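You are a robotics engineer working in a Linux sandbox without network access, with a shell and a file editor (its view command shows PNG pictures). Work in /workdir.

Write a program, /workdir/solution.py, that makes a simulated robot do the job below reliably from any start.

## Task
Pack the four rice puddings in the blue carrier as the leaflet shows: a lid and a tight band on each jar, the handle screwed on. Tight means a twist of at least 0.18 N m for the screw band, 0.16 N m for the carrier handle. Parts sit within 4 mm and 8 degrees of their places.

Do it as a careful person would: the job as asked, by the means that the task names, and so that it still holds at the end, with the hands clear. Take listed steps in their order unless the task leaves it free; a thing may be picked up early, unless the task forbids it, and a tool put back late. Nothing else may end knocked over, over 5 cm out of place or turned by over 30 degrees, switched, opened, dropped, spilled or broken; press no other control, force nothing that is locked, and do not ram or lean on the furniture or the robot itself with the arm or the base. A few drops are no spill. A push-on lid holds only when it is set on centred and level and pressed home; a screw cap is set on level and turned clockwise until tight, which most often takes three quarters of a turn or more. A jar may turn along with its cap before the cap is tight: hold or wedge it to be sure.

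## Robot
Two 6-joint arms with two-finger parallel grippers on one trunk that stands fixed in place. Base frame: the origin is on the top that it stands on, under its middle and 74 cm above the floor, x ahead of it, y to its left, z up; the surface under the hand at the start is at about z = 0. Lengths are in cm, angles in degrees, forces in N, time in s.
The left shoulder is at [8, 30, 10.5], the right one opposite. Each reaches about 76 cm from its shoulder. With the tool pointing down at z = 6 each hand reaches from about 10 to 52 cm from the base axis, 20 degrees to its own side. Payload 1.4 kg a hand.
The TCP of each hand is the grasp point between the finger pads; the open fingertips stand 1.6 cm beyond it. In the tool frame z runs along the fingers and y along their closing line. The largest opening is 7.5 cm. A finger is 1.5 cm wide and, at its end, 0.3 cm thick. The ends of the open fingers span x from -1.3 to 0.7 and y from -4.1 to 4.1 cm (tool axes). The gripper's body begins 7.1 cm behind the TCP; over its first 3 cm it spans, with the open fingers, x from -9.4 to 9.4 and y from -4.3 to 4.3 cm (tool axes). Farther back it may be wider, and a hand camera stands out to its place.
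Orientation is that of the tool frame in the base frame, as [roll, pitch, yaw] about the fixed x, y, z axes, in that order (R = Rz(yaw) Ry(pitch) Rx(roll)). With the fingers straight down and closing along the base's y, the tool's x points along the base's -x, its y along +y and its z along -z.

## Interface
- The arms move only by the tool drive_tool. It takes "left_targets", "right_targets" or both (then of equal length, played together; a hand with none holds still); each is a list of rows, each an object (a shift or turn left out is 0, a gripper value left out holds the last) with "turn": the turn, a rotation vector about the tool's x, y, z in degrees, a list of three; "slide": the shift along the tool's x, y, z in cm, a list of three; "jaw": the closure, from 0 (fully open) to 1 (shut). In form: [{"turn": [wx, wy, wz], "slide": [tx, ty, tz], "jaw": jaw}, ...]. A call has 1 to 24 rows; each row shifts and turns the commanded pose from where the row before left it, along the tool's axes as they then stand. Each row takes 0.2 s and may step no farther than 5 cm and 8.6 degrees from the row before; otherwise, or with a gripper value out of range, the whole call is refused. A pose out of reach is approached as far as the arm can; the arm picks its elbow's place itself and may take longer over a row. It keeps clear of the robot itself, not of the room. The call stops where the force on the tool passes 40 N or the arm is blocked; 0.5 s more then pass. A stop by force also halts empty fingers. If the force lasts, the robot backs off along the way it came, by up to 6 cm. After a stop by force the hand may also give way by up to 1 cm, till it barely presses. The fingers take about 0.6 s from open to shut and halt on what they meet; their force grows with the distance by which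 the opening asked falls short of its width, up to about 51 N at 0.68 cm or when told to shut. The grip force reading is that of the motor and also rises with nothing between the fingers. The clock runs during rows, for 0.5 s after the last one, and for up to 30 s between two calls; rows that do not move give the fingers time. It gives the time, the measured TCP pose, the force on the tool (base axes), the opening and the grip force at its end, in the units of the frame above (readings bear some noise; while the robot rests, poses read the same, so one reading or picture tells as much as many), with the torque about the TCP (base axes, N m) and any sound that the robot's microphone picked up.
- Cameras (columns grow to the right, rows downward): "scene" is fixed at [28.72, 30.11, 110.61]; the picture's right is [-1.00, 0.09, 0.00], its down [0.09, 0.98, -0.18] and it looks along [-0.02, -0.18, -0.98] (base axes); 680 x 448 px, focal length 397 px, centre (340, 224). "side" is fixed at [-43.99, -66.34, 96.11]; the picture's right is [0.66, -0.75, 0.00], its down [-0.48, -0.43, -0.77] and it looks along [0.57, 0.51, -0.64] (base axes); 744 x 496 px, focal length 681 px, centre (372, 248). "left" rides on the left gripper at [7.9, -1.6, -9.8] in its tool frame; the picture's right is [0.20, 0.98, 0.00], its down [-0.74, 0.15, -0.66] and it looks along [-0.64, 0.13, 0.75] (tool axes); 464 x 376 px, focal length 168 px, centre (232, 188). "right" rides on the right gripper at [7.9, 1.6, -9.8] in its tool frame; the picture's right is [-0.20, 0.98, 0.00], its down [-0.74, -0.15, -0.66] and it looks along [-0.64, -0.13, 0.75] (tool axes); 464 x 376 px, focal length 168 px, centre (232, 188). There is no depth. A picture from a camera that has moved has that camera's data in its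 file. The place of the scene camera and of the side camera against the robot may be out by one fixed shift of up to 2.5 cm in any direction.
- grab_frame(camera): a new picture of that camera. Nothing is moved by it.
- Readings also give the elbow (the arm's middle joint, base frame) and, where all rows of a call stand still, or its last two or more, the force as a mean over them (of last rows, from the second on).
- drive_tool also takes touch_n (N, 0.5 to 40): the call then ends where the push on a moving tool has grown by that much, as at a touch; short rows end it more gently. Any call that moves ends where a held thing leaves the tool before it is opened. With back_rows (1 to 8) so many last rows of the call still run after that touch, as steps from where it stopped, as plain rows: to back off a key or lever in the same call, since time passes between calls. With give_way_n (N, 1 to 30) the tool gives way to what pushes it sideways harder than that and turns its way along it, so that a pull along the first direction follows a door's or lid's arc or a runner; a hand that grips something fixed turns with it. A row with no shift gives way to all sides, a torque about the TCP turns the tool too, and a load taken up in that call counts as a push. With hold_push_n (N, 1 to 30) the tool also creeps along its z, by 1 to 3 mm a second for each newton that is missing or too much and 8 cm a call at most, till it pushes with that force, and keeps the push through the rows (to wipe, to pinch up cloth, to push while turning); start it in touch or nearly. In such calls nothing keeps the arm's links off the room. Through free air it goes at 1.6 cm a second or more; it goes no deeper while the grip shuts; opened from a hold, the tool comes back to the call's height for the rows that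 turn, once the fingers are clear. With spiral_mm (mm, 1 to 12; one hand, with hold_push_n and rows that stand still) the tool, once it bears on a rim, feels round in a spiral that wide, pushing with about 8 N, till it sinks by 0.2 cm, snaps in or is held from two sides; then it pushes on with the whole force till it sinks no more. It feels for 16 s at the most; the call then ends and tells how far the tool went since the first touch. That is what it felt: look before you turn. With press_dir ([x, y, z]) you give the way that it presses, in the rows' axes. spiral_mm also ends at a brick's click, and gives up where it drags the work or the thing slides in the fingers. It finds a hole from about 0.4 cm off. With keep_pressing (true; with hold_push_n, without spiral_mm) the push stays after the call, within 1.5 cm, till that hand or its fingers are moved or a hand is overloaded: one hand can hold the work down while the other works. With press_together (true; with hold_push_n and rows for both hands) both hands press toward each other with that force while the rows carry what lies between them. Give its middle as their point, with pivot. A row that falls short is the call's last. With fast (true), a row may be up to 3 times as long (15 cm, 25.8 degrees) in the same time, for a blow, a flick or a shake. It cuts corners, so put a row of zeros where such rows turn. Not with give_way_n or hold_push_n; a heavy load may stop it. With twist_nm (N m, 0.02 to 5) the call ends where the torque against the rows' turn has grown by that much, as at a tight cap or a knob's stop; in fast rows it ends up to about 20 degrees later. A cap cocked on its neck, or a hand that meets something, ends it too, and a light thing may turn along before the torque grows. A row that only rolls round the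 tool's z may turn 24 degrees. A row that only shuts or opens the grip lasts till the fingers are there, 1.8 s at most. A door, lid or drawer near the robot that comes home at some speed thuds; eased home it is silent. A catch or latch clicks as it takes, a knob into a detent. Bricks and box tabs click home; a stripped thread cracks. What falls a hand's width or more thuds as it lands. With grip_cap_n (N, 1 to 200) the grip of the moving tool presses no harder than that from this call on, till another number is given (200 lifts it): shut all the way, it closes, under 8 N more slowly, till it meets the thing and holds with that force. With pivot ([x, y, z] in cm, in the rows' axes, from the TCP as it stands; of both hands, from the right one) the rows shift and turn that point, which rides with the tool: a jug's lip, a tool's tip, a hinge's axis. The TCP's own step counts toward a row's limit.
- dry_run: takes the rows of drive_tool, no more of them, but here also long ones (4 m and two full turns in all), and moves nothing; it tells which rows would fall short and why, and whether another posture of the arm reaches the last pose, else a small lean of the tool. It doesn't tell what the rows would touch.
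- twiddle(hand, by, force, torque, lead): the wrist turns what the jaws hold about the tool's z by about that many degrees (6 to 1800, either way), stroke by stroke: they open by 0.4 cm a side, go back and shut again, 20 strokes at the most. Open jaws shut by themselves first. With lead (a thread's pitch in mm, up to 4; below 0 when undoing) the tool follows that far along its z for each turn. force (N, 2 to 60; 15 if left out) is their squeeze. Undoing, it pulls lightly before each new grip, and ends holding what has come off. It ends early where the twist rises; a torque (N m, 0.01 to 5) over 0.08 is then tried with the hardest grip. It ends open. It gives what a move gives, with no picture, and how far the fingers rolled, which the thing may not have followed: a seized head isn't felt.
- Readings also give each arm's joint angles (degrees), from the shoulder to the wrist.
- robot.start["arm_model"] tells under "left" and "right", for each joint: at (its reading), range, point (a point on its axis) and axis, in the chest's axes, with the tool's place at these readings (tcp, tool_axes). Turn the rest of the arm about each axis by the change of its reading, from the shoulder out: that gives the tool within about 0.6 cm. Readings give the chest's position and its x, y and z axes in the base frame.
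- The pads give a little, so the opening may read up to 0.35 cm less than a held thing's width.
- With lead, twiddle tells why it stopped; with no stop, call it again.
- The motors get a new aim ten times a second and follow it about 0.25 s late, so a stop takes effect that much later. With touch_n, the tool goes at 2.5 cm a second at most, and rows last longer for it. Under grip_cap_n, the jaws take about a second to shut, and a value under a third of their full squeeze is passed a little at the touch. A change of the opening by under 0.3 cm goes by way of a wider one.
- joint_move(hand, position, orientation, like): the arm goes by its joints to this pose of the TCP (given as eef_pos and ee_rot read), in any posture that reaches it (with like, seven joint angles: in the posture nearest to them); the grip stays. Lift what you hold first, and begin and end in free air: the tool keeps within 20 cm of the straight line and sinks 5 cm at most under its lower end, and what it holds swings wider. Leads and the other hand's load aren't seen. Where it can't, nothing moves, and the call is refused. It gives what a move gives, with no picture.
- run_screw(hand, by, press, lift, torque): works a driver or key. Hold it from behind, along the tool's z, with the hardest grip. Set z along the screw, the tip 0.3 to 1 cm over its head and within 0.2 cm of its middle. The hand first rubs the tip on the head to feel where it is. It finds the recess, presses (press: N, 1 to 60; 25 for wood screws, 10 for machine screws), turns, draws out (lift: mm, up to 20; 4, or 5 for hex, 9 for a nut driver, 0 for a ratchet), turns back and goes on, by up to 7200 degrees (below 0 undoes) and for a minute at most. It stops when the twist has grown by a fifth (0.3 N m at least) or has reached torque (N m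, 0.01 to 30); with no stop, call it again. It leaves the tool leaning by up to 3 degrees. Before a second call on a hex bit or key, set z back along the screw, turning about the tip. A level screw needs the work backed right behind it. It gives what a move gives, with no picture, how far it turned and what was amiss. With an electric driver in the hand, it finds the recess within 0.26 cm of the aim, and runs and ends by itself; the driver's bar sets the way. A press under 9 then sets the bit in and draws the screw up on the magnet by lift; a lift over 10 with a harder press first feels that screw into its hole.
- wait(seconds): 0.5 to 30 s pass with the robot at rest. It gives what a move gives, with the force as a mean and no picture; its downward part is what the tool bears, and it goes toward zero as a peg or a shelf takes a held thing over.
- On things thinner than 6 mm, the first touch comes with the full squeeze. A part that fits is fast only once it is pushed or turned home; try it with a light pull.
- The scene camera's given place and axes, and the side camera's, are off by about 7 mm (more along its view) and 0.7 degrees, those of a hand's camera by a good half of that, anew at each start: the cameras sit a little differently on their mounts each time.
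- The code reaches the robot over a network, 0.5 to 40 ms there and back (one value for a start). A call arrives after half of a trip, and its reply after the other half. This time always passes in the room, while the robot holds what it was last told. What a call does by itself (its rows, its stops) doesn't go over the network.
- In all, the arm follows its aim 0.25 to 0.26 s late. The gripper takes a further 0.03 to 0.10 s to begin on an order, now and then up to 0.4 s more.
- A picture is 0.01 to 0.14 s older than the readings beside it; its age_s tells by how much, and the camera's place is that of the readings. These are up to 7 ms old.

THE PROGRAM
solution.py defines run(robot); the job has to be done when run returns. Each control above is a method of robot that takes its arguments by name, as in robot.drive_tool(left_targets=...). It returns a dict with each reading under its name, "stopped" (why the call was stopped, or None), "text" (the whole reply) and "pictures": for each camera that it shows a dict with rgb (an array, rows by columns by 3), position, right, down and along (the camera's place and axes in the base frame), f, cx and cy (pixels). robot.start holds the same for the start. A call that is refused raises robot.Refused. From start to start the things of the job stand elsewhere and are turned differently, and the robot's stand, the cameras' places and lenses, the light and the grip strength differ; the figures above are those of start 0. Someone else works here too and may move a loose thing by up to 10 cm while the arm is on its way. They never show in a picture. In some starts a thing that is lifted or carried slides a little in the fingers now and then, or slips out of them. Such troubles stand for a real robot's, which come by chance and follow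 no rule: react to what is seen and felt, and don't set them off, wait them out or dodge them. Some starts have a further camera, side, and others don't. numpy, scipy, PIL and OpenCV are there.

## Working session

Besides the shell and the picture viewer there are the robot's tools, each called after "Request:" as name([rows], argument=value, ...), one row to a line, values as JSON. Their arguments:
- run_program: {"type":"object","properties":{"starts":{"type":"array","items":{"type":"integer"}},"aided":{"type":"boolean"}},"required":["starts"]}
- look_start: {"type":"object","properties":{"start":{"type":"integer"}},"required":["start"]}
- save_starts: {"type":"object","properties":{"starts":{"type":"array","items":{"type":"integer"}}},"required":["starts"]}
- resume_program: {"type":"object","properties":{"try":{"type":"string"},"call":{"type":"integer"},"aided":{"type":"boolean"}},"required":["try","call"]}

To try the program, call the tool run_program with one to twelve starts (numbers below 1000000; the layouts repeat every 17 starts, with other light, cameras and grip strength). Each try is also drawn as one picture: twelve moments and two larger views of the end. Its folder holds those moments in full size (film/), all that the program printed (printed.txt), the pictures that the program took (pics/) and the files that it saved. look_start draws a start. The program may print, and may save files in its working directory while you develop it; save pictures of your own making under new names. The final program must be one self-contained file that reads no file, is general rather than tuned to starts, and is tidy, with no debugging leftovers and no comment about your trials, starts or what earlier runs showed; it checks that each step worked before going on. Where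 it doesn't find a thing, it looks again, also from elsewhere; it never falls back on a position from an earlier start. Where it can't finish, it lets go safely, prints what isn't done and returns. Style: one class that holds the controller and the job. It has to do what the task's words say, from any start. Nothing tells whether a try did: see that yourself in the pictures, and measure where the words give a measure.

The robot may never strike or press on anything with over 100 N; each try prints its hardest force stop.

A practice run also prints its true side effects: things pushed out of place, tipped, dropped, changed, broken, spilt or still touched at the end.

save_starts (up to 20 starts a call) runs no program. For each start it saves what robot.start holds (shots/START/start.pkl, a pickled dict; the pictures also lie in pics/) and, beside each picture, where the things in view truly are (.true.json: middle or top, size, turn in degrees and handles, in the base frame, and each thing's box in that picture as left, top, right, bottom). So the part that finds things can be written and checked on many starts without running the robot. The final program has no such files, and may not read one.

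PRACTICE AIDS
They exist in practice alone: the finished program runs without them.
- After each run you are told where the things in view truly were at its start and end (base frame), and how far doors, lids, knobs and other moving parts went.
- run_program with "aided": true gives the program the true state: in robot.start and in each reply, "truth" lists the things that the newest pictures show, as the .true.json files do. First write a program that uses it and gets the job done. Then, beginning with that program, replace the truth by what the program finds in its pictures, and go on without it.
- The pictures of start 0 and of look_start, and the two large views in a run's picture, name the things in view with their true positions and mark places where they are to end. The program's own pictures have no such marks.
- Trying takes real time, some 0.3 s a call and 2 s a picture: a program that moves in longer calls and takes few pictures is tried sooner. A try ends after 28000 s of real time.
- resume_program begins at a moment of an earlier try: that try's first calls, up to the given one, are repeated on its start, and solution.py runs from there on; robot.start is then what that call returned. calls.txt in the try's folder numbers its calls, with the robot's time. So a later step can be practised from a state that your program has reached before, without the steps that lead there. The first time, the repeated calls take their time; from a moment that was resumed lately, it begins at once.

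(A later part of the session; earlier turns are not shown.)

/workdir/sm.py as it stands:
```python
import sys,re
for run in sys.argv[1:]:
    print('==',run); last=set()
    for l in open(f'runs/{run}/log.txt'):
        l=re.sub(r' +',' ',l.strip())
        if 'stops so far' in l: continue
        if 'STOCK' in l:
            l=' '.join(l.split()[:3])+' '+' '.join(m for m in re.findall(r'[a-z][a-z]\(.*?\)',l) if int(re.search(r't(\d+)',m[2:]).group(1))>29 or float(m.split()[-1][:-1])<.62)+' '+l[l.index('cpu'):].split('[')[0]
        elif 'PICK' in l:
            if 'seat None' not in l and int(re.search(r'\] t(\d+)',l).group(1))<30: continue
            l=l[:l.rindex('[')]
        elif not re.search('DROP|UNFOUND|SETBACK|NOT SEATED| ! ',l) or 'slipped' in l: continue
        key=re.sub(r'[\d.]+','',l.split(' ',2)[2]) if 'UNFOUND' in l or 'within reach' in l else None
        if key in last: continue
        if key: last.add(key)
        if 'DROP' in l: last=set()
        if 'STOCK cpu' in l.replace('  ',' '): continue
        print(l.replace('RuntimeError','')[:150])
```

Request:
run_program(starts=[21,23,24,26,32,33,27,34], aided=true)

```text
start 21: the program ran to its end; ended at 1239 s after 801 calls; force stops 0; side effects: none; picture: runs/017_start21/film.png
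truly, at the start (base frame, cm): jar carrier middle [38.8, 16.3, 2.0], turned -80.0 degrees; pudding jar middle [47.7, 35.0, 4.3], turned -110.0 degrees; pudding jar lid middle [42.1, -5.4, 2.1], turned 15.0 degrees; pudding jar middle [20.3, 18.7, 3.3], turned -177.0 degrees; pudding jar lid middle [53.2, -21.5, 1.1], turned -174.0 degrees; pudding jar middle [26.0, 34.9, 4.3], turned 93.0 degrees; pudding jar lid middle [28.8, -30.9, 1.3], turned 34.0 degrees; pudding jar middle [19.9, 26.9, 3.3], turned 30.0 degrees; pudding jar lid middle [17.5, -10.9, 1.1], turned 138.0 degrees; screw band middle [44.2, -27.3, 1.8], turned 83.0 degrees; screw band middle [32.9, -16.4, 1.8], turned -99.0 degrees; screw band middle [17.2, 9.5, 0.8], turned -38.0 degrees; screw band middle [20.7, -1.9, 1.3], turned 36.0 degrees; carrier handle middle [32.6, 1.3, 6.1], turned -140.0 degrees; pudding board middle [37.3, 42.1, 0.5], turned -91.0 degrees; lid board middle [35.5, -16.0, 1.0], turned -90.0 degrees
truly, at the end (base frame, cm): jar carrier middle [38.8, 16.3, 2.0], turned -80.0 degrees; pudding jar middle [44.1, 12.6, 4.3], turned 10.0 degrees; pudding jar lid middle [35.0, 11.0, 8.1], turned 28.0 degrees; pudding jar middle [42.5, 21.7, 4.3], turned -78.0 degrees; pudding jar middle [35.1, 11.0, 4.3], turned 101.0 degrees; pudding jar lid middle [44.1, 12.5, 8.1], turned 37.0 degrees; pudding jar middle [33.5, 20.0, 4.3], turned 102.0 degrees; pudding jar lid middle [33.5, 20.0, 8.1], turned -163.0 degrees; screw band middle [42.5, 21.7, 7.4], turned 56.0 degrees; screw band middle [44.1, 12.6, 7.4], turned -162.0 degrees; screw band middle [35.1, 11.0, 7.4], turned -121.0 degrees; screw band middle [33.5, 20.0, 7.4], turned -16.0 degrees; carrier handle middle [38.8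, 16.3, 8.9], turned 135.0 degrees; napkin middle [34.5, -47.9, 2.1], its own corners [[37.2, -40.3, 0.1], [42.2, -48.4, 0.1], [32.9, -59.1, 0.1], [26.0, -52.7, 0.1]], 27% lying open; daisy pitcher middle [22.5, -59.8, 6.0], turned -90.0 degrees; pudding board middle [37.3, 42.1, 0.5], turned -91.0 degrees
Looking again: the jar has slipped out.
Looking again: the lid has slipped out.
Looking again: the lid has slipped out.
Looking again: the lid is not where it was.
Looking again: the band has slipped out.
Looking again: the handle has slipped out.
real 1694 cpu 137

start 23: the program ran to its end; ended at 1161 s after 751 calls; force stops 0; side effects: none; picture: runs/017_start23/film.png
truly, at the start (base frame, cm): jar carrier middle [37.8, -3.8, 2.0], turned 99.0 degrees; pudding jar middle [30.4, 14.0, 4.3], turned -91.0 degrees; pudding jar lid middle [26.7, -48.5, 2.1], turned -15.0 degrees; pudding jar middle [25.1, 37.7, 3.8], turned 54.0 degrees; pudding jar lid middle [35.7, -19.9, 1.1], turned -166.0 degrees; pudding jar middle [37.4, 35.8, 4.3], turned 109.0 degrees; pudding jar lid middle [23.5, -25.6, 2.1], turned 25.0 degrees; pudding jar middle [48.2, 25.2, 4.3], turned 126.0 degrees; pudding jar lid middle [21.6, -8.4, 1.1], turned 100.0 degrees; screw band middle [55.2, -36.3, 0.8], turned 159.0 degrees; screw band middle [38.3, -35.5, 1.8], turned 92.0 degrees; screw band middle [42.9, -50.7, 1.3], turned -170.0 degrees; screw band middle [21.9, -39.0, 1.8], turned 161.0 degrees; carrier handle middle [33.1, -48.4, 7.1], turned 16.0 degrees; pudding board middle [34.7, 22.9, 0.5], turned -84.0 degrees; napkin middle [34.5, -67.9, 2.1], its own corners [[37.2, -60.3, 0.1], [42.2, -68.4, 0.1], [32.9, -79.1, 0.1], [26.0, -72.7,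 0.1]], 27% lying open
truly, at the end (base frame, cm): jar carrier middle [37.8, -3.8, 2.0], turned 99.0 degrees; pudding jar middle [41.6, 1.5, 4.3], turned -170.0 degrees; pudding jar lid middle [41.5, 1.4, 8.1], turned 61.0 degrees; pudding jar middle [32.5, 0.0, 4.3], turned -80.0 degrees; pudding jar lid middle [32.5, 0.1, 8.1], turned -139.0 degrees; pudding jar middle [33.9, -9.1, 4.3], turned 9.0 degrees; pudding jar lid middle [43.0, -7.6, 8.1], turned 3.0 degrees; pudding jar middle [43.0, -7.6, 4.3], turned 9.0 degrees; pudding jar lid middle [33.8, -9.1, 8.1], turned 80.0 degrees; screw band middle [43.0, -7.6, 7.4], turned 102.0 degrees; screw band middle [33.9, -9.1, 7.4], turned 42.0 degrees; screw band middle [41.6, 1.5, 7.4], turned 141.0 degrees; screw band middle [32.5, 0.0, 7.4], turned -170.0 degrees; carrier handle middle [37.8, -3.8, 8.9], turned 92.0 degrees; lid board middle [34.8, -35.7, 1.0], turned -88.0 degrees; pudding board middle [34.7, 22.9, 0.5], turned -84.0 degrees
Looking again: the right hand was stopped on its way.
Looking again: the lid has slipped out.
Looking again: the band has slipped out.
Looking again: the handle has slipped out.
Looking again: there is no way to set the handle down as it is held.
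real 1571 cpu 121

start 24: the program ran to its end; ended at 1663 s after 1062 calls; force stops 0; side effects: none; picture: runs/017_start24/film.png
truly, at the start (base frame, cm): jar carrier middle [38.2, 21.4, 2.0], turned -62.0 degrees; pudding jar middle [22.8, 64.6, 4.3], turned 39.0 degrees; pudding jar lid middle [34.8, -21.4, 1.1], turned 101.0 degrees; pudding jar middle [21.0, 50.7, 4.3], turned 118.0 degrees; pudding jar lid middle [47.9, -11.1, 2.1], turned 71.0 degrees; pudding jar middle [37.2, 49.7, 4.3], turned 32.0 degrees; pudding jar lid middle [20.9, 19.5, 1.1], turned 27.0 degrees; pudding jar middle [15.7, 43.4, 3.8], turned -25.0 degrees; pudding jar lid middle [42.7, -20.0, 1.7], turned -128.0 degrees; screw band middle [26.9, -18.9, 1.8], turned 168.0 degrees; screw band middle [16.5, -3.9, 0.8], turned 110.0 degrees; screw band middle [20.5, 10.9, 0.8], turned -110.0 degrees; screw band middle [19.1, -13.4, 1.3], turned -95.0 degrees; carrier handle middle [37.6, -10.9, 7.1], turned 5.0 degrees; napkin middle [34.5, -37.9, 2.1], its own corners [[37.2, -30.3, 0.1], [42.2, -38.4, 0.1], [32.9, -49.1, 0.1], [26.0, -42.7, 0.1]], 27% lying open; pudding carrier leaflet middle [62.9, 20.7, 13.3], turned -91.0 degrees
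truly, at the end (base frame, cm): jar carrier middle [38.2, 21.4, 2.0], turned -62.0 degrees; pudding jar middle [40.1, 27.6, 4.3], turned 29.0 degrees; pudding jar lid middle [44.5, 19.6, 8.1], turned 142.0 degrees; pudding jar middle [36.3, 15.2, 4.3], turned 30.0 degrees; pudding jar lid middle [40.1, 27.7, 8.1], turned 116.0 degrees; pudding jar middle [44.5, 19.6, 4.3], turned 29.0 degrees; pudding jar lid middle [31.8, 23.3, 8.1], turned -23.0 degrees; pudding jar middle [31.9, 23.3, 4.3], turned -62.0 degrees; pudding jar lid middle [36.3, 15.3, 8.1], turned -89.0 degrees; screw band middle [36.3, 15.2, 7.4], turned 100.0 degrees; screw band middle [31.9, 23.3, 7.4], turned 67.0 degrees; screw band middle [44.2, 18.2, 8.1], turned -60.0 degrees; screw band middle [40.1, 27.6, 7.4], turned -179.0 degrees; carrier handle middle [38.2, 21.4, 8.9], turned 45.0 degrees; daisy pitcher middle [22.5, -49.8, 6.0], turned -90.0 degrees; napkin middle [34.5, -37.9, 2.1], its own corners [[37.2, -30.3, 0.1], [42.2, -38.4, 0.1], [32.9, -49.1, 0.1], [26.0, -42.7, 0.1]], 27% lying open
truly, parts that move: left lid clip turns from 0 (shut) to 70 (open) degrees: 70 at the start, 70 to 70 on the way, 70 at the end
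Looking again: the jar has slipped out.
Looking again: there is no way to set the jar down as it is held.
Looking again: the jar has slipped out.
Looking again: the lid has slipped out.
Looking again: the lid is not where it was.
Looking again: the band has slipped out.
Looking again: no lid is seen within reach.
Looking again: no lid is seen within reach.
Looking again: no lid is seen within reach.
Looking again: no lid is seen within reach.
Looking again: no lid is seen within reach.
Looking again: no lid is seen within reach.
Looking again: no lid is seen within reach.
Looking again: the handle has slipped out.
Not done: 1 of 4 lids.
Not done: 1 of 4 bands.
real 2635 cpu 289

start 26: the program ran to its end; ended at 1198 s after 772 calls; force stops 0; side effects: none; picture: runs/017_start26/film.png
truly, at the start (base frame, cm): jar carrier middle [34.4, 5.4, 2.0], turned -86.0 degrees; pudding jar middle [47.5, 44.3, 4.3], turned -101.0 degrees; pudding jar lid middle [47.4, -12.7, 2.1], turned -54.0 degrees; pudding jar middle [38.4, 49.4, 4.3], turned 70.0 degrees; pudding jar lid middle [17.4, -9.4, 1.1], turned -145.0 degrees; pudding jar middle [22.4, 29.4, 4.3], turned 84.0 degrees; pudding jar lid middle [38.7, -10.2, 2.1], turned 24.0 degrees; pudding jar middle [42.0, 24.1, 4.3], turned -19.0 degrees; pudding jar lid middle [17.2, -1.9, 1.1], turned 5.0 degrees; screw band middle [37.5, -23.5, 1.8], turned 75.0 degrees; screw band middle [24.0, -29.0, 1.8], turned 64.0 degrees; screw band middle [46.4, -30.8, 1.8], turned -64.0 degrees; carrier handle middle [49.9, -4.8, 6.1], turned -98.0 degrees; pudding board middle [35.5, 37.0, 0.5], turned -90.0 degrees; lid board middle [35.5, -21.0, 1.0], turned -90.0 degrees; napkin middle [34.5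, -52.9, 2.1], its own corners [[37.2, -45.3, 0.1], [42.2, -53.4, 0.1], [32.9, -64.1, 0.1], [26.0, -57.7, 0.1]], 27% lying open
truly, at the end (base frame, cm): jar carrier middle [34.4, 5.4, 2.0], turned -86.0 degrees; pudding jar middle [30.0, 0.5, 4.3], turned -86.0 degrees; pudding jar lid middle [38.6, 10.3, 8.1], turned -61.0 degrees; pudding jar middle [38.6, 10.3, 4.3], turned 5.0 degrees; pudding jar lid middle [39.2, 1.2, 8.1], turned -141.0 degrees; pudding jar middle [29.5, 9.7, 4.3], turned 3.0 degrees; pudding jar lid middle [29.4, 9.7, 8.1], turned 56.0 degrees; pudding jar middle [39.3, 1.2, 4.3], turned 5.0 degrees; pudding jar lid middle [30.0, 0.5, 8.1], turned -11.0 degrees; screw band middle [38.6, 10.3, 7.4], turned -8.0 degrees; screw band middle [39.3, 1.2, 7.4], turned 14.0 degrees; screw band middle [29.5, 9.7, 7.4], turned -19.0 degrees; screw band middle [30.0, 0.5, 7.4], turned -106.0 degrees; carrier handle middle [34.4, 5.4, 8.9], turned -61.0 degrees; napkin middle [34.5, -52.9, 2.1], its own corners [[37.2, -45.3, 0.1], [42.2, -53.4, 0.1], [32.9, -64.1, 0.1], [26.0, -57.7, 0.1]], 27% lying open; pudding board middle [35.5, 37.0, 0.5], turned -90.0 degrees
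truly, parts that move: left lid clip turns from 0 (shut) to 70 (open) degrees: 70 at the start, 70 to 70 on the way, 70 at the end
Looking again: the jar has slipped out.
Looking again: the lid has slipped out.
Looking again: the lid has slipped out.
Looking again: the band has slipped out.
Looking again: the handle has slipped out.
real 1683 cpu 119

start 32: the program ran to its end; ended at 1911 s after 1224 calls; force stops 0; side effects: none; picture: runs/017_start32/film.png
truly, at the start (base frame, cm): jar carrier middle [36.5, 15.9, 2.0], turned -98.0 degrees; pudding jar middle [29.4, 47.5, 4.3], turned -142.0 degrees; pudding jar lid middle [29.4, -23.1, 2.1], turned -157.0 degrees; pudding jar middle [50.9, 41.4, 4.0], turned -92.0 degrees; pudding jar lid middle [31.3, -0.9, 1.3], turned -142.0 degrees; pudding jar middle [16.6, 23.4, 3.3], turned -148.0 degrees; pudding jar lid middle [19.4, -0.3, 1.1], turned 13.0 degrees; pudding jar middle [35.7, 33.6, 4.3], turned 17.0 degrees; pudding jar lid middle [19.1, 15.8, 1.1], turned -2.0 degrees; screw band middle [32.2, -33.9, 0.8], turned -175.0 degrees; screw band middle [16.0, -9.1, 0.8], turned 121.0 degrees; screw band middle [44.9, -23.8, 1.8], turned 70.0 degrees; carrier handle middle [36.6, -9.6, 7.1], turned -108.0 degrees; pudding board middle [35.5, 42.0, 0.5], turned -90.0 degrees; lid board middle [35.5, -16.0, 1.0], turned -90.0 degrees; napkin middle [34.5, -47.9, 2.1], its own corners [[37.2, -40.3, 0.1], [42.2, -48.4, 0.1], [32.9, -59.1, 0.1], [26.0, -52.7, 0.1]], 27% lying open
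truly, at the end (base frame, cm): jar carrier middle [36.5, 15.9, 2.0], turned -98.0 degrees; pudding jar middle [40.5, 10.7, 4.3], turned 172.0 degrees; pudding jar lid middle [29.4, -23.1, 2.1], turned -157.0 degrees; pudding jar middle [31.3, 12.0, 4.3], turned -97.0 degrees; pudding jar lid middle [27.6, 35.9, 8.1], turned -18.0 degrees; pudding jar middle [27.5, 35.9, 4.3], turned 15.0 degrees; pudding jar lid middle [31.3, 12.0, 8.1], turned 55.0 degrees; pudding jar middle [41.8, 19.8, 4.3], turned -8.0 degrees; pudding jar lid middle [15.7, -3.3, 1.1], turned -66.0 degrees; screw band middle [32.2, -33.9, 0.8], turned -175.0 degrees; screw band middle [18.7, -22.1, 0.8], turned -91.0 degrees; screw band middle [27.5, 35.9, 7.4], turned 174.0 degrees; screw band middle [31.3, 12.0, 7.4], turned 24.0 degrees; carrier handle middle [36.5, 15.9, 8.9], turned 86.0 degrees; pudding board middle [35.5, 42.0, 0.5], turned -90.0 degrees; napkin middle [34.5, -47.9, 2.1], its own corners [[37.2, -40.3, 0.1], [42.2, -48.4, 0.1], [32.9, -59.1, 0.1], [26.0, -52.7, 0.1]], 27% lying open
truly, parts that move: left lid clip turns from 0 (shut) to 70 (open) degrees: 70 at the start, 70 to 70 on the way, 70 at the end
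Looking again: the jar has slipped out.
Looking again: the lid has slipped out.
Looking again: the lid is not where it was.
Looking again: the lid is not where it was.
Looking again: the lid is not where it was.
Looking again: the lid is not where it was.
Looking again: the lid is not where it was.
Looking again: the lid is not where it was.
Looking again: the lid is not where it was.
Looking again: the lid is not where it was.
Looking again: the handle has slipped out.
Looking again: the carrier is not where it was.
Looking again: the jar is not where it was.
Looking again: the jar is not where it was.
Looking again: no jar is seen within reach.
Looking again: no jar is seen within reach.
Looking again: the jar is not where it was.
Looking again: the jar is not where it was.
Not done: 1 of 4 jars.
Not done: 3 of 4 lids.
Not done: 3 of 4 bands.
real 2575 cpu 446

start 33: the program ran to its end; ended at 1197 s after 754 calls; force stops 0; side effects: none; picture: runs/017_start33/film.png
truly, at the start (base frame, cm): jar carrier middle [19.7, 0.6, 2.0], turned -176.0 degrees; pudding jar middle [45.3, 29.2, 4.3], turned 137.0 degrees; pudding jar lid middle [43.5, -13.8, 2.1], turned -84.0 degrees; pudding jar middle [19.7, 22.7, 3.8], turned -105.0 degrees; pudding jar lid middle [47.9, 14.9, 1.1], turned -76.0 degrees; pudding jar middle [31.9, 33.0, 4.3], turned 38.0 degrees; pudding jar lid middle [17.5, -22.5, 1.1], turned 140.0 degrees; pudding jar middle [38.9, 43.5, 4.3], turned 125.0 degrees; pudding jar lid middle [33.2, -17.7, 2.1], turned -146.0 degrees; screw band middle [54.4, -24.1, 0.8], turned 78.0 degrees; screw band middle [33.2, -42.9, 0.8], turned -129.0 degrees; screw band middle [28.1, -27.6, 1.8], turned 45.0 degrees; screw band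 middle [42.7, -33.2, 1.8], turned -16.0 degrees; carrier handle middle [35.4, -30.1, 7.1], turned 0.0 degrees; pudding board middle [36.3, 35.2, 0.5], turned -91.0 degrees; lid board middle [35.5, -26.0, 1.0], turned -90.0 degrees
truly, at the end (base frame, cm): jar carrier middle [19.7, 0.6, 2.0], turned -176.0 degrees; pudding jar middle [15.3, -4.3, 4.3], turned 94.0 degrees; pudding jar lid middle [14.8, 4.9, 8.1], turned -31.0 degrees; pudding jar middle [24.0, 5.5, 4.3], turned -84.0 degrees; pudding jar lid middle [15.3, -4.4, 8.1], turned -129.0 degrees; pudding jar middle [14.9, 4.9, 4.3], turned -176.0 degrees; pudding jar lid middle [24.5, -3.8, 8.1], turned 172.0 degrees; pudding jar middle [24.6, -3.8, 4.3], turned 4.0 degrees; pudding jar lid middle [24.0, 5.5, 8.1], turned -115.0 degrees; screw band middle [14.9, 4.9, 7.4], turned 42.0 degrees; screw band middle [15.3, -4.3, 7.4], turned -84.0 degrees; screw band middle [24.0, 5.5, 7.4], turned 23.0 degrees; screw band middle [24.6, -3.8, 7.4], turned -74.0 degrees; carrier handle middle [19.7, 0.6, 8.9], turned -135.0 degrees; pudding board middle [36.3, 35.2, 0.5], turned -91.0 degrees; napkin middle [34.5, -57.9, 2.1], its own corners [[37.2, -50.3, 0.1], [42.2, -58.4, 0.1], [32.9, -69.1, 0.1], [26.0, -62.7, 0.1]], 27% lying open
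Looking again: the jar has slipped out.
Looking again: the lid has slipped out.
Looking again: the band has slipped out.
Looking again: the handle has slipped out.
real 1625 cpu 108

start 27: the program ran to its end; ended at 1104 s after 701 calls; force stops 0; side effects: none; picture: runs/017_start27/film.png
truly, at the start (base frame, cm): jar carrier middle [35.2, 6.1, 2.0], turned -83.0 degrees; pudding jar middle [36.7, 27.4, 4.3], turned 161.0 degrees; pudding jar lid middle [54.8, -27.4, 1.1], turned 149.0 degrees; pudding jar middle [28.7, 45.3, 4.3], turned -107.0 degrees; pudding jar lid middle [43.5, -13.2, 2.1], turned -55.0 degrees; pudding jar middle [17.8, 9.8, 3.3], turned 73.0 degrees; pudding jar lid middle [25.6, -17.1, 2.1], turned -69.0 degrees; pudding jar middle [26.5, 30.7, 4.3], turned 47.0 degrees; pudding jar lid middle [18.5, -24.9, 1.1], turned 82.0 degrees; screw band middle [29.3, -36.6, 1.8], turned -85.0 degrees; screw band middle [46.1, -21.5, 1.8], turned 8.0 degrees; screw band middle [43.1, -33.2, 1.8], turned 78.0 degrees; screw band middle [17.4, -14.9, 0.8], turned -148.0 degrees; carrier handle middle [33.5, -43.1, 6.1], turned -155.0 degrees; lid board middle [35.5, -26.0, 1.0], turned -90.0 degrees; pudding board middle [35.7, 34.1, 0.5], turned -84.0 degrees
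truly, at the end (base frame, cm): jar carrier middle [35.2, 6.1, 2.0], turned -83.0 degrees; pudding jar middle [31.2, 1.0, 4.3], turned 99.0 degrees; pudding jar lid middle [40.2, 2.1, 8.1], turned -176.0 degrees; pudding jar middle [39.1, 11.3, 4.3], turned -171.0 degrees; pudding jar lid middle [30.0, 10.1, 8.1], turned 53.0 degrees; pudding jar middle [40.3, 2.1, 4.3], turned 9.0 degrees; pudding jar lid middle [31.1, 1.0, 8.1], turned -48.0 degrees; pudding jar middle [30.0, 10.1, 4.3], turned 100.0 degrees; pudding jar lid middle [39.1, 11.2, 8.1], turned 136.0 degrees; screw band middle [39.1, 11.3, 7.4], turned -118.0 degrees; screw band middle [31.2, 1.0, 7.4], turned -47.0 degrees; screw band middle [30.0, 10.1, 7.4], turned 29.0 degrees; screw band middle [40.3, 2.1, 7.4], turned 34.0 degrees; carrier handle middle [35.2, 6.1, 8.9], turned -81.0 degrees; pudding board middle [35.7, 34.1, 0.5], turned -84.0 degrees; napkin middle [34.5, -57.9, 2.1], its own corners [[37.2, -50.3, 0.1], [42.2, -58.4, 0.1], [32.9, -69.1, 0.1], [26.0, -62.7, 0.1]], 27% lying open
Looking again: the jar has slipped out.
Looking again: the lid has slipped out.
Looking again: the band has slipped out.
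Looking again: the handle has slipped out.
real 1594 cpu 97

start 34: the program ran to its end; ended at 1324 s after 842 calls; force stops 0; side effects: none; picture: runs/017_start34/film.png
truly, at the start (base frame, cm): jar carrier middle [30.3, 11.9, 2.0], turned 25.0 degrees; pudding jar middle [21.5, 51.1, 4.3], turned 44.0 degrees; pudding jar lid middle [45.8, -11.0, 2.1], turned 97.0 degrees; pudding jar middle [41.8, 41.2, 4.3], turned 89.0 degrees; pudding jar lid middle [43.7, -23.9, 2.1], turned 23.0 degrees; pudding jar middle [32.7, 53.4, 4.3], turned 130.0 degrees; pudding jar lid middle [48.0, 9.4, 1.1], turned 31.0 degrees; pudding jar middle [38.8, 31.4, 4.3], turned 103.0 degrees; pudding jar lid middle [20.6, -6.1, 1.8], turned -106.0 degrees; screw band middle [35.2, -6.1, 1.8], turned 111.0 degrees; screw band middle [53.9, -14.0, 0.8], turned -3.0 degrees; screw band middle [29.4, -23.3, 1.8], turned -87.0 degrees; screw band middle [16.1, -20.0, 0.8], turned 177.0 degrees; carrier handle middle [36.1, -38.2, 1.7], turned 2.0 degrees; pudding board middle [33.4, 43.4, 0.5], turned -112.0 degrees; lid board middle [35.5, -16.0, 1.0], turned -90.0 degrees
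truly, at the end (base frame, cm): jar carrier middle [30.3, 11.8, 2.0], turned 24.0 degrees; pudding jar middle [32.6, 18.0, 4.3], turned -65.0 degrees; pudding jar lid middle [28.1, 5.7, 8.1], turned 119.0 degrees; pudding jar middle [24.2, 14.2, 4.3], turned 25.0 degrees; pudding jar lid middle [24.2, 14.1, 8.1], turned 77.0 degrees; pudding jar middle [36.4, 9.6, 4.3], turned 27.0 degrees; pudding jar lid middle [32.6, 17.9, 8.1], turned 54.0 degrees; pudding jar middle [28.0, 5.8, 4.3], turned 25.0 degrees; pudding jar lid middle [36.4, 9.6, 8.1], turned -66.0 degrees; screw band middle [28.0, 5.8, 7.4], turned 56.0 degrees; screw band middle [36.4, 9.6, 7.4], turned -64.0 degrees; screw band middle [24.2, 14.2, 7.4], turned 155.0 degrees; screw band middle [32.6, 18.0, 7.4], turned -129.0 degrees; carrier handle middle [30.3, 11.8, 8.9], turned 178.0 degrees; napkin middle [34.4, -48.1, 2.0], its own corners [[37.3, -39.8, 0.1], [42.2, -48.4, 0.1], [32.9, -59.1, 0.1], [26.0, -52.6, 0.1]], 27% lying open; pudding board middle [33.4, 43.4, 0.5], turned -112.0 degrees
Looking again: the jar has slipped out.
Looking again: the lid has slipped out.
Looking again: the band has slipped out.
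Looking again: the band is not where it was.
Looking again: the handle has slipped out.
real 1909 cpu 149
```

```bash
cd /workdir; cp -r src src_017; python sm.py 017_start24 017_start32
```

```text
== 017_start24
209 #154 DROP at row 9 [14.15 42.75 7.07]
250 #190 STOCK ja(21,38 t90 0.67) cpu 23 
250 #190 PICK jar left lean 75 cost 15.5 [20.93 38.05 2.81] t90 seat None [25.05 -9.1 1.72] t18 
281 #193 PICK jar left lean 75 cost 15.7 [20.98 38.23 2.79] t90 seat None [25.05 -9.1 1.72] t18 
284 #196 PICK jar left lean 75 cost 18.5 [21.15 38.23 2.77] t89 seat None [24.92 -9.22 2.01] t26 
287 #199 PICK jar left lean 65 cost 14.7 [20.74 38.11 2.74] t89 seat None [25.01 -9.03 1.36] t9 
297 #207 SETBACK ('there is no way to set the jar down as it is held')
353 #253 STOCK ja(24,30 t91 0.69) cpu 17 
353 #253 PICK jar left lean 55 cost 9.7 [23.99 29.99 2.65] t91 seat None [25. -3. 1.] t0 
419 #281 ! ['stopped in row 8 (right hand): the held thing left the tool; the commanded pose is now t
564 #368 DROP at row 10 [18.17 19.4 6.02]
604 #404 STOCK li(36,25 t36 0.80) cpu 10 
604 #404 PICK lid left lean 0 cost 1.4 [35.53 24.62 3.77] t36 seat 1 [30.28 23.29 7. ] t0 
618 #407 SETBACK ('the lid is not where it was')
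655 #443 STOCK li(36,25 t33 0.82) cpu 11 
655 #443 PICK lid left lean 0 cost 1.2 [35.53 24.59 3.71] t33 seat 1 [30.28 23.31 7. ] t0 
856 #571 DROP at row 13 [18.11 12.04 4.87]
899 #607 NOT SEATED lid 2
899 #607 UNFOUND lid [42.84 19.71 8.1 ] tilt 0 yaw 142.0
899 #607 UNFOUND band [42.45 18.31 8.1 ] tilt 37 yaw -61.0
899 #607 SETBACK ('no lid is seen within reach')
994 #673 STOCK ba(51,8 t129 0.57) cpu 13 
1088 #739 STOCK ba(51,11 t131 0.57) cpu 14 
1134 #772 STOCK ba(50,10 t47 0.57) cpu 14 
1434 #948 DROP at row 5 [35.13 -9.48 13.99]
1475 #984 UNFOUND lid [42.84 19.71 8.1 ] tilt 0 yaw 142.0
1475 #984 UNFOUND band [42.55 18.31 8.1 ] tilt 37 yaw -60.0
== 017_start32
179 #135 DROP at row 7 [17.4 21.45 5.02]
361 #259 DROP at row 9 [18.88 16.12 5.87]
416 #298 SETBACK ('the lid is not where it was')
468 #337 SETBACK ('the lid is not where it was')
506 #373 STOCK li(37,17 t30 0.82) cpu 10 
506 #373 PICK lid left lean 10 cost 1.1 [36.67 16.73 3.58] t30 seat 2 [42.15 19.74 7. ] t0 
522 #376 SETBACK ('the lid is not where it was')
558 #412 STOCK li(37,17 t30 0.81) cpu 10 
558 #412 PICK lid left lean 10 cost 1.1 [36.65 16.72 3.61] t30 seat 0 [40.79 10.63 7. ] t0 
574 #415 SETBACK ('the lid is not where it was')
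611 #451 STOCK li(37,17 t30 0.80) cpu 9 
611 #451 PICK lid left lean 10 cost 0.9 [36.68 16.77 3.59] t30 seat 2 [42.15 19.75 7. ] t0 
624 #454 SETBACK ('the lid is not where it was')
662 #490 STOCK li(37,17 t30 0.81) cpu 10 
662 #490 PICK lid left lean 10 cost 0.9 [36.65 16.78 3.62] t30 seat 0 [40.79 10.68 7. ] t0 
677 #493 SETBACK ('the lid is not where it was')
729 #532 SETBACK ('the lid is not where it was')
766 #568 STOCK li(37,17 t30 0.82) cpu 10 
766 #568 PICK lid left lean 10 cost 0.8 [36.67 16.76 3.57] t30 seat 2 [42.15 19.75 7. ] t0 
781 #571 SETBACK ('the lid is not where it was')
902 #646 PICK band right lean 26 cost 5.4 [ 45.28 -23.97 0.99] t0 seat None [ 16. -15. 0.] t0 
1014 #716 DROP at row 10 [36.04 -8.47 14.11]
1057 #752 STOCK ha(39,14 t88 0.75) cpu 18 
1057 #752 PICK jar left lean 20 cost 4.7 [31.65 12.03 1. ] t0 seat None [ 16. -12. 0.] t0 
1103 #770 PICK lid left lean 18 cost 6.5 [37.09 17.53 3.53] t24 seat None [16. -3. 0.] t0 
1128 #789 PICK handle right lean 100 cost 26.9 [38.8 13.87 4.21] t88 seat None [11.04 9.54 1.59] t89 
1144 #795 PICK jar left lean 28 cost 5.4 [33.02 21.13 1. ] t0 seat None [16. 6. 0.] t0 
1175 #815 PICK handle left lean -65 cost 6.4 [38.59 13.6 4.19] t88 seat None [16. 15. 0.] t0 
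1252 #869 SETBACK ('the carrier is not where it was')
1304 #916 STOCK ja(28,37 t17 0.60) ba(53,-0 t133 0.58) cpu 32 
1304 #916 UNFOUND lid [28.13 35.95 8.1 ] tilt 0 yaw -18.0
1304 #916 UNFOUND jar [28.03 35.95 4.3 ] tilt 0 yaw 15.0
1304 #916 UNFOUND band [28.03 35.95 7.4 ] tilt 0 yaw 174.0
1336 #919 SETBACK ('the jar is not where it was')
1371 #955 STOCK ja(27,36 t16 0.58) cpu 31 
1403 #958 SETBACK ('the jar is not where it was')
1440 #994 STOCK ba(54,0 t134 0.58) cpu 32 
1440 #994 SETBACK ('no jar is seen within reach')
1564 #1060 STOCK ja(28,37 t20 0.59) cpu 35 
1596 #1063 SETBACK ('the jar is not where it was')
1631 #1099 STOCK ja(27,37 t20 0.59) cpu 31 
1663 #1102 SETBACK ('the jar is not where it was')
```

```bash
cd /workdir && cat src/c_fit.py src/b_view.py; cat dev.py; grep -n -A3 "^ 506\|^ 604" runs/017_start32/log.txt | cut -c1-200 | head; grep -A2 "^ 604" runs/017_start24/log.txt | cut -c1-200
```

```text
def silhouette(piece, eye):
    """A piece's outline as a loop of rays from the eye, and the outward normal of each link."""
    rays = piece.corners - eye
    ahead = unit(np.clip(0, rays.min(0), rays.max(0)))
    across = unit(np.cross(ahead, [.48, .6, .64]))
    flat = rays @ np.c_[across, np.cross(ahead, across)] / np.maximum(rays @ ahead, 1e-3)[:, None]
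    order = cv2.convexHull(flat.astype(np.float32), returnPoints=False).ravel()
    rays = rays[np.r_[order, order[0]]]
    return rays, unit(np.cross(rays[1:], rays[:-1]))


def contour(view, kind, pose):
    """Points on a thing's edges in its own frame, a pixel's length across each, and the piece it is of."""
    eye = place(inv(pose) @ view.eye)
    outlines = [silhouette(piece, eye) for piece in kind.pieces]
    found = []
    for index, (piece, (loop, normals)) in enumerate(zip(kind.pieces, outlines)):
        run = np.r_[0, np.cumsum(norm(np.diff(unit(loop), axis=0), axis=1))] * view.focal
        marks = np.arange(0.5, run[-1], max(2.0, run[-1] / 150))
        rays = np.stack([np.interp(marks, run, column) for column in loop.T], -1)
        across = normals[np.searchsorted(run, marks) - 1] * norm(rays, axis=1, keepdims=True) / view.focal
        keep = np.full(len(rays), piece.above < eye[2] < piece.below)
        for other in piece.behind:
            keep &= (unit(rays) @ outlines[other][1].T).max(1) * view.focal > 0.5
        for other in piece.within:
            keep &= (unit(rays) @ outlines[other][1].T).max(1) * view.focal < -2
        found.append((rays[keep] + eye, across[keep], np.full(keep.sum(), index)))
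    return [np.concatenate(column) for column in zip(*found)]


def middle_of(thing):
    return place(thing.pose @ along(Z, thing.kind.height / 2))


def sight_of(view, kind, hiders=(), offset=np.eye(4)):
    """A view of a kind of thing, with a mask of where neither the hand nor any of the hiders is."""
    mask = view.open.copy()
    for thing in hiders:
        for part in thing.kind.pieces:
            fill_hull(mask, project(view, carry(thing.pose, part.corners)), 0, grow=1)
    return Record(view=view, kind=kind, mask=mask, offset=offset)


def match_edges(sight, pose, reach):
    """For each edge point in sight: how far off the likeliest edge of the picture lies, and how good it is."""
    view, kind = sight.view, sight.kind
    points, across, owner = contour(view, kind, pose @ sight.offset)
    points, across = carry(sight.offset, points), across @ sight.offset[:3, :3].T
    seen = sees(view, carry(pose, points), sight.mask)
    if seen.sum() < 8:
        return None
    points, across, owner = points[seen], across[seen], owner[seen]
    span = np.ceil(2 * reach) + 2.5
    offsets = np.arange(-span, span + .1, .5)
    colours = sample(view.image, project(view, carry(pose, points[:, None] + offsets[:, None] * across[:, None])),
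                     cv2.INTER_CUBIC)
    slope = norm(colours[:, 6:-2] - colours[:, 2:-6], axis=2)
    before, peak, after = slope[:, :-2], slope[:, 1:-1], slope[:, 2:]
    tone = kind.tone(*tint(colours, view.arm.white))
    inside, outside = tone[:, 1:-9], tone[:, 9:-1]
    inner, outer = np.array([piece.sides for piece in kind.pieces])[owner].T[..., None]
    contrast = peak / (kind.faint * (colours[:, 5:-5].mean(2) + 40))
    quality = (((peak >= before) & (peak > after)) * contrast ** 2 / (1 + contrast ** 2)
               * (1 - abs(inner) * abs(inside - (inner > 0))) * (1 - abs(outer) * abs(outside - (outer > 0))))
    offsets = offsets[5:-5] + .25 * (before - after) / np.minimum(before - 2 * peak + after, -1e-3)
    best = np.arange(len(points)), (quality * np.exp(-.5 * (offsets / reach) ** 2)).argmax(1)
    pull = across / (across ** 2).sum(1, keepdims=True)
    return Record(offsets=offsets[best].clip(-span, span), quality=quality[best], profile=quality, share=seen.mean(),
                  slopes=np.c_[pull, np.cross(points, pull)])


DICE = np.random.default_rng(0).normal(size=(1500, 6)) * np.linspace(0, 1, 1500)[:, None] ** .25


def likeliest_step(slopes, profile, stiffness, reach):
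    """Tries many steps of a pose at once, and gives the one that puts most of its points on edges."""
    profile = cv2.blur(cv2.dilate(profile.astype(np.float32), np.ones((1, 4))), (4, 1), anchor=(1, 0))
    profile[:, [0, -1]] = profile.mean()
    steps = DICE @ np.linalg.cholesky(inv(slopes.T @ slopes / len(slopes) / (.7 * reach) ** 2 + stiffness)).T
    rows = np.arange(0, len(slopes), 1 + len(slopes) // 300)
    columns = (2 * steps @ slopes[rows].T + profile.shape[1] / 2).clip(0, profile.shape[1] - 1).astype(int)
    return steps[np.argsort(profile[rows, columns].sum(1))[-1]]


def fit_pose(sights, pose, spread, reaches, prior=None, pivot=None):
    """Moves a thing's pose till its edges lie on those in the pictures.

    The spread says how far (cm, degrees) it may lie from the prior, in the table's axes or at a
    pivot's; the reaches say how far edges are sought in each round. The score, from 0 to 1, is the
    share of edges that were found.
    """
    prior = pose if prior is None else prior
    local = inv(shift(place(prior)) if pivot is None else pivot) @ prior
    turn = local[:3, :3]
    scaled = np.block([[turn, np.cross(place(local), turn.T).T], [0 * turn, turn]]) / (spread * ERROR_UNITS[BASE])[:, None]
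    stiffness = scaled.T @ scaled
    fit = Record(pose=pose, score=0.0, scores=np.zeros(0), count=0, share=0.0, certainty=0 * stiffness)
    for reach in reaches:
        matches = [m for m in (match_edges(sight, fit.pose, reach) for sight in sights) if m]
        if not matches:
            fit.score = 0.0
            break
        slopes, offsets, quality, profile = (np.concatenate([getattr(m, name) for m in matches])
                                             for name in ('slopes', 'offsets', 'quality', 'profile'))
        if reach > 3:
            fit.pose = fit.pose @ pose_of(likeliest_step(slopes, profile, stiffness, reach))
            continue
        away, step = step_of(inv(prior) @ fit.pose), np.zeros(6)
        for scale in (reach, .7 * reach, .5 * reach, .4 * reach):
            weights = quality / (1 + ((offsets - slopes @ step) / scale) ** 2) ** 2 / (4 * max(1.0, scale ** 2))
            fit.certainty = slopes.T * weights @ slopes
            step = np.linalg.solve(fit.certainty + stiffness, slopes.T @ (weights * offsets) - stiffness @ away)
        fit.pose = fit.pose @ pose_of(step)
        hits = [m.quality * np.exp(-.5 * ((m.offsets - m.slopes @ step) / .8) ** 2) for m in matches]
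        fit.score, fit.scores = np.concatenate(hits).mean(), np.array([hit.mean() for hit in hits])
        fit.count, fit.share = len(quality), max(m.share for m in matches)
    return fit


# ---------------------------------------------------------------------------------------- views

FINGER_CORNERS = np.array([(.7, 0, 1.6), (-.8, 0, 1.6), (.7, .3, 1.6), (-.8, .3, 1.6), (-9, 0, -5.2), (-9, 0, -7),
                           (.7, 0, -7), (.7, 2.7, -5), (.7, 2.7, -7)])
PALM_CORNERS = np.vstack([grid((-9, 1), (-4.4, 4.4), (-6.8, -9.5)), grid((-4.4,), (-3, 3), (-15,))])


def project(view, points):
    """The pixels of points given in the table's frame."""
    local = (points - place(view.eye)) @ view.eye[:3, :3]
    return view.focal * local[..., :2] / np.maximum(local[..., 2:], 0.2) + view.centre


def sample(image, pixels, mode=cv2.INTER_LINEAR):
    """An image's values at a two-dimensional array of pixels."""
    return cv2.remap(image, pixels.astype(np.float32), None, mode).astype(np.float32)


def fill_hull(mask, pixels, value, grow=0):
    hull = cv2.convexHull(np.clip(pixels, -3000, 3000).round().astype(np.int32))
    cv2.fillConvexPoly(mask, hull, value)
    cv2.polylines(mask, [hull], True, value, 2 * grow + 1)


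def open_pixels(view):
    """A mask of what the camera's own hand doesn't hide."""
    mask = np.zeros(view.image.shape[:2], np.uint8)
    mask[3:-3, 3:-3] = 1
    finger = FINGER_CORNERS + view.gap / 2 * Y
    for corners in (finger, finger * [1, -1, 1], PALM_CORNERS):
        fill_hull(mask, project(view, carry(view.tool, corners)), 0, grow=3)
    return mask


def sees(view, points, mask=None):
    mask = view.open if mask is None else mask
    column, row = np.moveaxis(project(view, points).round().astype(int), -1, 0)
    return mask[row.clip(0, mask.shape[0] - 1), column.clip(0, mask.shape[1] - 1)] > 0


def tint(colours, white=(0, 0)):
    """Red and blue against green, as logarithms: both are zero for white, whatever the brightness."""
    red, green, blue = np.moveaxis(np.log(colours + np.float32(6)), -1, 0)
    return red - green - white[0], blue - green - white[1]


def white_of(views):
    """A camera's colour cast. All else in the room is warmer than white, but for a few small things."""
    colours = np.vstack([view.image[view.open > 0][::20] for view in views])
    red, blue = tint(colours[(colours.min(1) > 90) & (colours.max(1) < 245)])
    coolest = np.argsort(red - blue)[len(red) // 20:len(red) // 7]
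    return np.median([red[coolest], blue[coolest]], axis=1)
import glob,pickle,sys,time,os
os.environ['OMP_NUM_THREADS']='1'; os.environ['OPENBLAS_NUM_THREADS']='1'
for f in sorted(glob.glob('/workdir/src/*.py')): exec(compile(open(f).read(),f,'exec'))
np.set_printoptions(precision=2,suppress=True,linewidth=220)
def load(run):
    V=[Record(**v) for v in pickle.load(open(f'runs/{run}/views.pkl','rb'))]
    A={h:Record(name=h,base=shift([6,30*s,10.5]),errors=USUAL_ERRORS.copy()) for h,s in(('left',1),('right',-1))}
    seen={}
    for v in V:
        v.arm=A[v.arm]; v.m=v.arm.mount=inv(v.tool)@v.eye; aim_view(v); v.open=open_pixels(v)
        for t in v.truth or []: seen[(t['name'],tuple(np.round(t['centre'])))]=t
    for a in A.values():
        a.white=white_of([v for v in V if v.arm is a]); a.mount=pose_of(np.mean([step_of(v.m) for v in V if v.arm is a],0))
    return list(A.values()),V,[seen[k] for k in sorted(seen)]
def draw(view,kind,pose,im,k=1,col=(0,255,0),o=(0,0)):
    p=carry(pose,contour(view,kind,pose)[0]); p=p[sees(view,p)]
    for u in project(view,p): cv2.circle(im,tuple(((u-o+.5)*k-.5).round().astype(int).tolist()),0,col,-1)
def tile(I,n,name='v/a.png'):
    I=list(I)
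    while len(I)%n: I.append(I[0]*0)
    cv2.imwrite(name,np.vstack([np.hstack(I[i:i+n]) for i in range(0,len(I),n)])[...,::-1])
def loadcal(run):
    A,V,T=load(run); E,C=pickle.load(open(f'runs/{run}/cal.pkl','rb'))
    for a,e in zip(A,E): a.errors=e
    for v in V: aim_view(v)
    tc=[t for t in T if t['name']=='jar carrier'][0]; dy=((yaw_of(C)/DEG-tc['yaw']+45)%90-45)*DEG
    G=shift(place(C))@about(Z,dy)@shift([-tc['centre'][0],-tc['centre'][1],0])
    for t in T: t['c']=carry(G,np.array([t['centre']]))[0]; t['k']=t['name'].split()[-1]; t['y']=t.get('yaw',0)*DEG+dy
    return A,V,T,C
KIND={'jar':JAR,'lid':LID,'band':BAND,'handle':HANDLE}
def crop(v,kind,P,n=150,w=None,over=True):
    c=carry(P,np.array([[0,0,kind.height/2]])); u=project(v,c)[0]; w=w or int(np.abs(project(v,carry(P,np.vstack([p.corners for p in kind.pieces])))-u).max()*2.5)
    o=u-(w-1)/2; im=cv2.resize(cv2.getRectSubPix(v.image,(w,w),tuple(u)),(n,n),interpolation=cv2.INTER_CUBIC)
    if over: draw(v,kind,P,im,n/w,(0,0,255),o)
    return im
def truthfit(V,t,n=8):
    kind=KIND[t['k']]; W=sorted([v for v in V if sees(v,t['c']+grid((-2,2),(-2,2),(0,))).all()],key=lambda v:norm(place(v.eye)-t['c']))[:n]; S=[sight_of(v,kind) for v in W]
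    G=[shift(t['c'])@spin(t['tilt']*DEG*np.array([np.cos(a),np.sin(a),0]))@about(Z,t['y'])@along(Z,-kind.height/2) for a in (t['y']+np.arange(6)*np.pi/3 if 3<t['tilt']<60 else [t['y']])]
    return max([fit_pose(S,g,(1,1,1,10,10,10),(3,2,1.2,1,1)) for g in G],key=lambda f:f.score),W
KIND['board']=BOARD
def loadthings(run,C): return [Record(kind=KIND[k],pose=p) for k,p in pickle.load(open(f'runs/{run}/things.pkl','rb'))]+[Record(kind=CARRIER,pose=C)]
KIND['carrier']=CARRIER
def loadrun(run):
    A={h:Record(name=h,base=shift([6,30*s,10.5]),mirror=np.array([s,1,1,1,s,s]),failures=[],**c) for (h,s),c in zip((('left',1),('right',-1)),pickle.load(open(f'runs/{run}/cal.pkl','rb')))}
    for a,b in((A['left'],A['right']),(A['right'],A['left'])): a.other=b; a.joints=a.parked=PARKED*a.mirror
    V=[]; f=open(f'runs/{run}/views.pkl','rb')
    while True:
        try: v=Record(**pickle.load(f))
        except EOFError: break
        v.arm=A[v.arm]; aim_view(v); v.open=open_pixels(v); v.things=[Record(kind=KIND[k],pose=p,seat=s) for k,p,s in v.things]; V.append(v)
    return list(A.values()),V
def byn(V,n): return [v for v in V if v.n==n][0]
def big(v,k,P,w=80,n=400,over=True,norm_=97):
    c=carry(P,np.array([[0,0,k.height/2]])); u=project(v,c)[0].round()
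    im=cv2.getRectSubPix(v.image,(w,w),tuple(u-.5)).astype(float); im=(255*np.clip(im/np.percentile(im,norm_),0,1)**.8).astype(np.uint8)
    im=cv2.resize(im,(n,n),interpolation=cv2.INTER_CUBIC); p=carry(P,contour(v,k,P)[0]); p=p[sees(v,p)]
    for x in project(v,p) if over else (): cv2.circle(im,tuple(((x-u+w/2+.5)*n/w-.5).round().astype(int).tolist()),1,(255,0,0),-1)
    return im[::-1,::-1]
NAMES = {'jar': 'pudding jar', 'lid': 'pudding jar lid', 'band': 'screw band', 'handle': 'carrier handle', 'carrier': 'jar carrier'}
def tframe(V):
    v=[v for v in V if v.by=='pick'][0]; C=v.things[0].pose; tc=[t for w in V for t in w.truth if t['name']=='jar carrier'][0]
    return C,shift(place(C))@about(Z,((yaw_of(C)/DEG-tc['yaw']+45)%90-45)*DEG)@shift([-tc['centre'][0],-tc['centre'][1],0])
def tnear(v,G,name,p):
    L=[t for t in v.truth if t['name']==NAMES[name]]
    if not L: return np.full(3,np.nan),None
    t=min(L,key=lambda t:norm(carry(G,np.array([t['centre']]))[0]-p)); return carry(G,np.array([t['centre']]))[0],t
def loadfall(name):
    d=pickle.load(open(f'/workdir/fall/{name}.pkl','rb'))
    A={c['name']:Record(base=shift([6,30*s,10.5]),mirror=np.array([s,1,1,1,s,s]),failures=[],hold=None,**c) for s,c in zip((1,-1),d['arms'])}
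    for a,b in((A['left'],A['right']),(A['right'],A['left'])): a.other=b; a.joints=a.parked=PARKED*a.mirror
    V=[Record(**dict(v,arm=A[v['arm']])) for v in d['views']]
    for v in V: aim_view(v); v.open=open_pixels(v)
    job=PuddingPacker.__new__(PuddingPacker); job.arms=list(A.values()); job.things=[Record(kind=KIND[k],pose=p,seat=s,done=True,score=1,stray=False,riders=[]) for k,p,s in d['things']]; job.carrier=job.things[0]; job.dice=np.random.default_rng(0)
    order=['jar','lid','band','handle']; job.handled=set(order[:order.index(d['kind'])+1])
    return job,V,d['truth'],KIND[d['kind']]
FALLS=sorted(os.path.basename(f)[:-4] for f in glob.glob('/workdir/fall/*.pkl'))
111: 506 #373   carrier 0.69 n4274 [0.02 0.02 0.01] -0.0 [([36.5, 15.9, 2.0], -98.0)]
112: 506 #373   measure lid 0.84 n358 [ 0.1  -0.01  0.15] tilt 0.6 TRUE d[-0.01  0.02 -0.15] z8.1 tilt 0 yaw -132.0
113: 506 #373   measure lid 0.75 n304 [ 0.02 -0.08  0.09] tilt 1.4 TRUE d[ 0.12 -0.04 -0.09] z8.1 tilt 0 yaw 53.0
114: 506 #373   measure jar 0.69 n953 [-0.11  0.03 -0.02] tilt 1.2 TRUE d[ 0.12 -0.04  0.02] z4.3 tilt 0 yaw 172.0
115: 506 #373   measure jar 0.68 n972 [-0.07  0.07 -0.14] tilt 1.7 TRUE d[ 0.08 -0.05  0.14] z4.3 tilt 0 yaw -8.0
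116: 506 #373 STOCK bo(36,42 t0 0.93) bo(36,-16 t0 0.83) ha(37,-10 t0 0.81) li(30,-23 t0 0.83) li(37,17 t30 0.82) ba(33,-34 t0 0.83) ba(45,-24 t0 0.82) ba(16,-9 t0 0.81) ba(19,-22 t0 0.81) cpu 10 [0, 
117: 506 #373 PICK lid left lean 10 cost 1.1 [36.67 16.73  3.58] t30 seat 2 [42.15 19.74  7.  ] t0 [-12.  -7.  40.  25. -26.  27.]
118- 522 #376   measure lid 0.00 n0 [0. 0. 0.] tilt 30.0 TRUE d[0.02 0.04 0.07] z4.6 tilt 30 yaw -4.0
119- 522 #376 SETBACK RuntimeError('the lid is not where it was')
120- 558 #412   carrier 0.69 n3881 [-0.01 -0.    0.04] -0.1 [([36.5, 15.9, 2.0], -98.0)]
 604 #404   carrier 0.67 n3938 [-0.19  0.08  0.  ] 0.5 [([38.2, 21.4, 2.0], -62.0)]
 604 #404   measure jar 0.70 n701 [-0.06  0.06 -0.04] tilt 1.2 TRUE d[ 0.1  -0.06  0.04] z4.3 tilt 0 yaw 29.0
 604 #404   measure jar 0.68 n1033 [-0.13 -0.07 -0.01] tilt 1.3 TRUE d[ 0.06 -0.    0.01] z4.3 tilt 0 yaw 28.0
 604 #404   measure jar 0.68 n852 [-0.08 -0.01 -0.12] tilt 1.7 TRUE d[0.07 0.07 0.13] z4.3 tilt 0 yaw 29.0
 604 #404   measure jar 0.67 n611 [-0.05 -0.02 -0.04] tilt 0.9 TRUE d[0.02 0.01 0.04] z4.3 tilt 0 yaw -63.0
 604 #404 STOCK bo(33,53 t0 0.94) bo(34,-6 t0 0.79) ha(36,-11 t0 0.83) li(33,-21 t0 0.87) li(41,-20 t27 0.86) li(47,-11 t0 0.80) li(36,25 t36 0.80) ba(15,-4 t0 0.83) ba(18,-14 t10 0.82) ba(25,-19 t0 0
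 604 #404 PICK lid left lean 0 cost 1.4 [35.53 24.62  3.77] t36 seat 1 [30.28 23.29  7.  ] t0 [-24.  -6.  38.  32.  27. -20.]
 618 #407   measure lid 0.00 n0 [0. 0. 0.] tilt 36.1 TRUE d[0.04 0.01 0.04] z4.7 tilt 39 yaw 7.0
 618 #407 SETBACK RuntimeError('the lid is not where it was')
```

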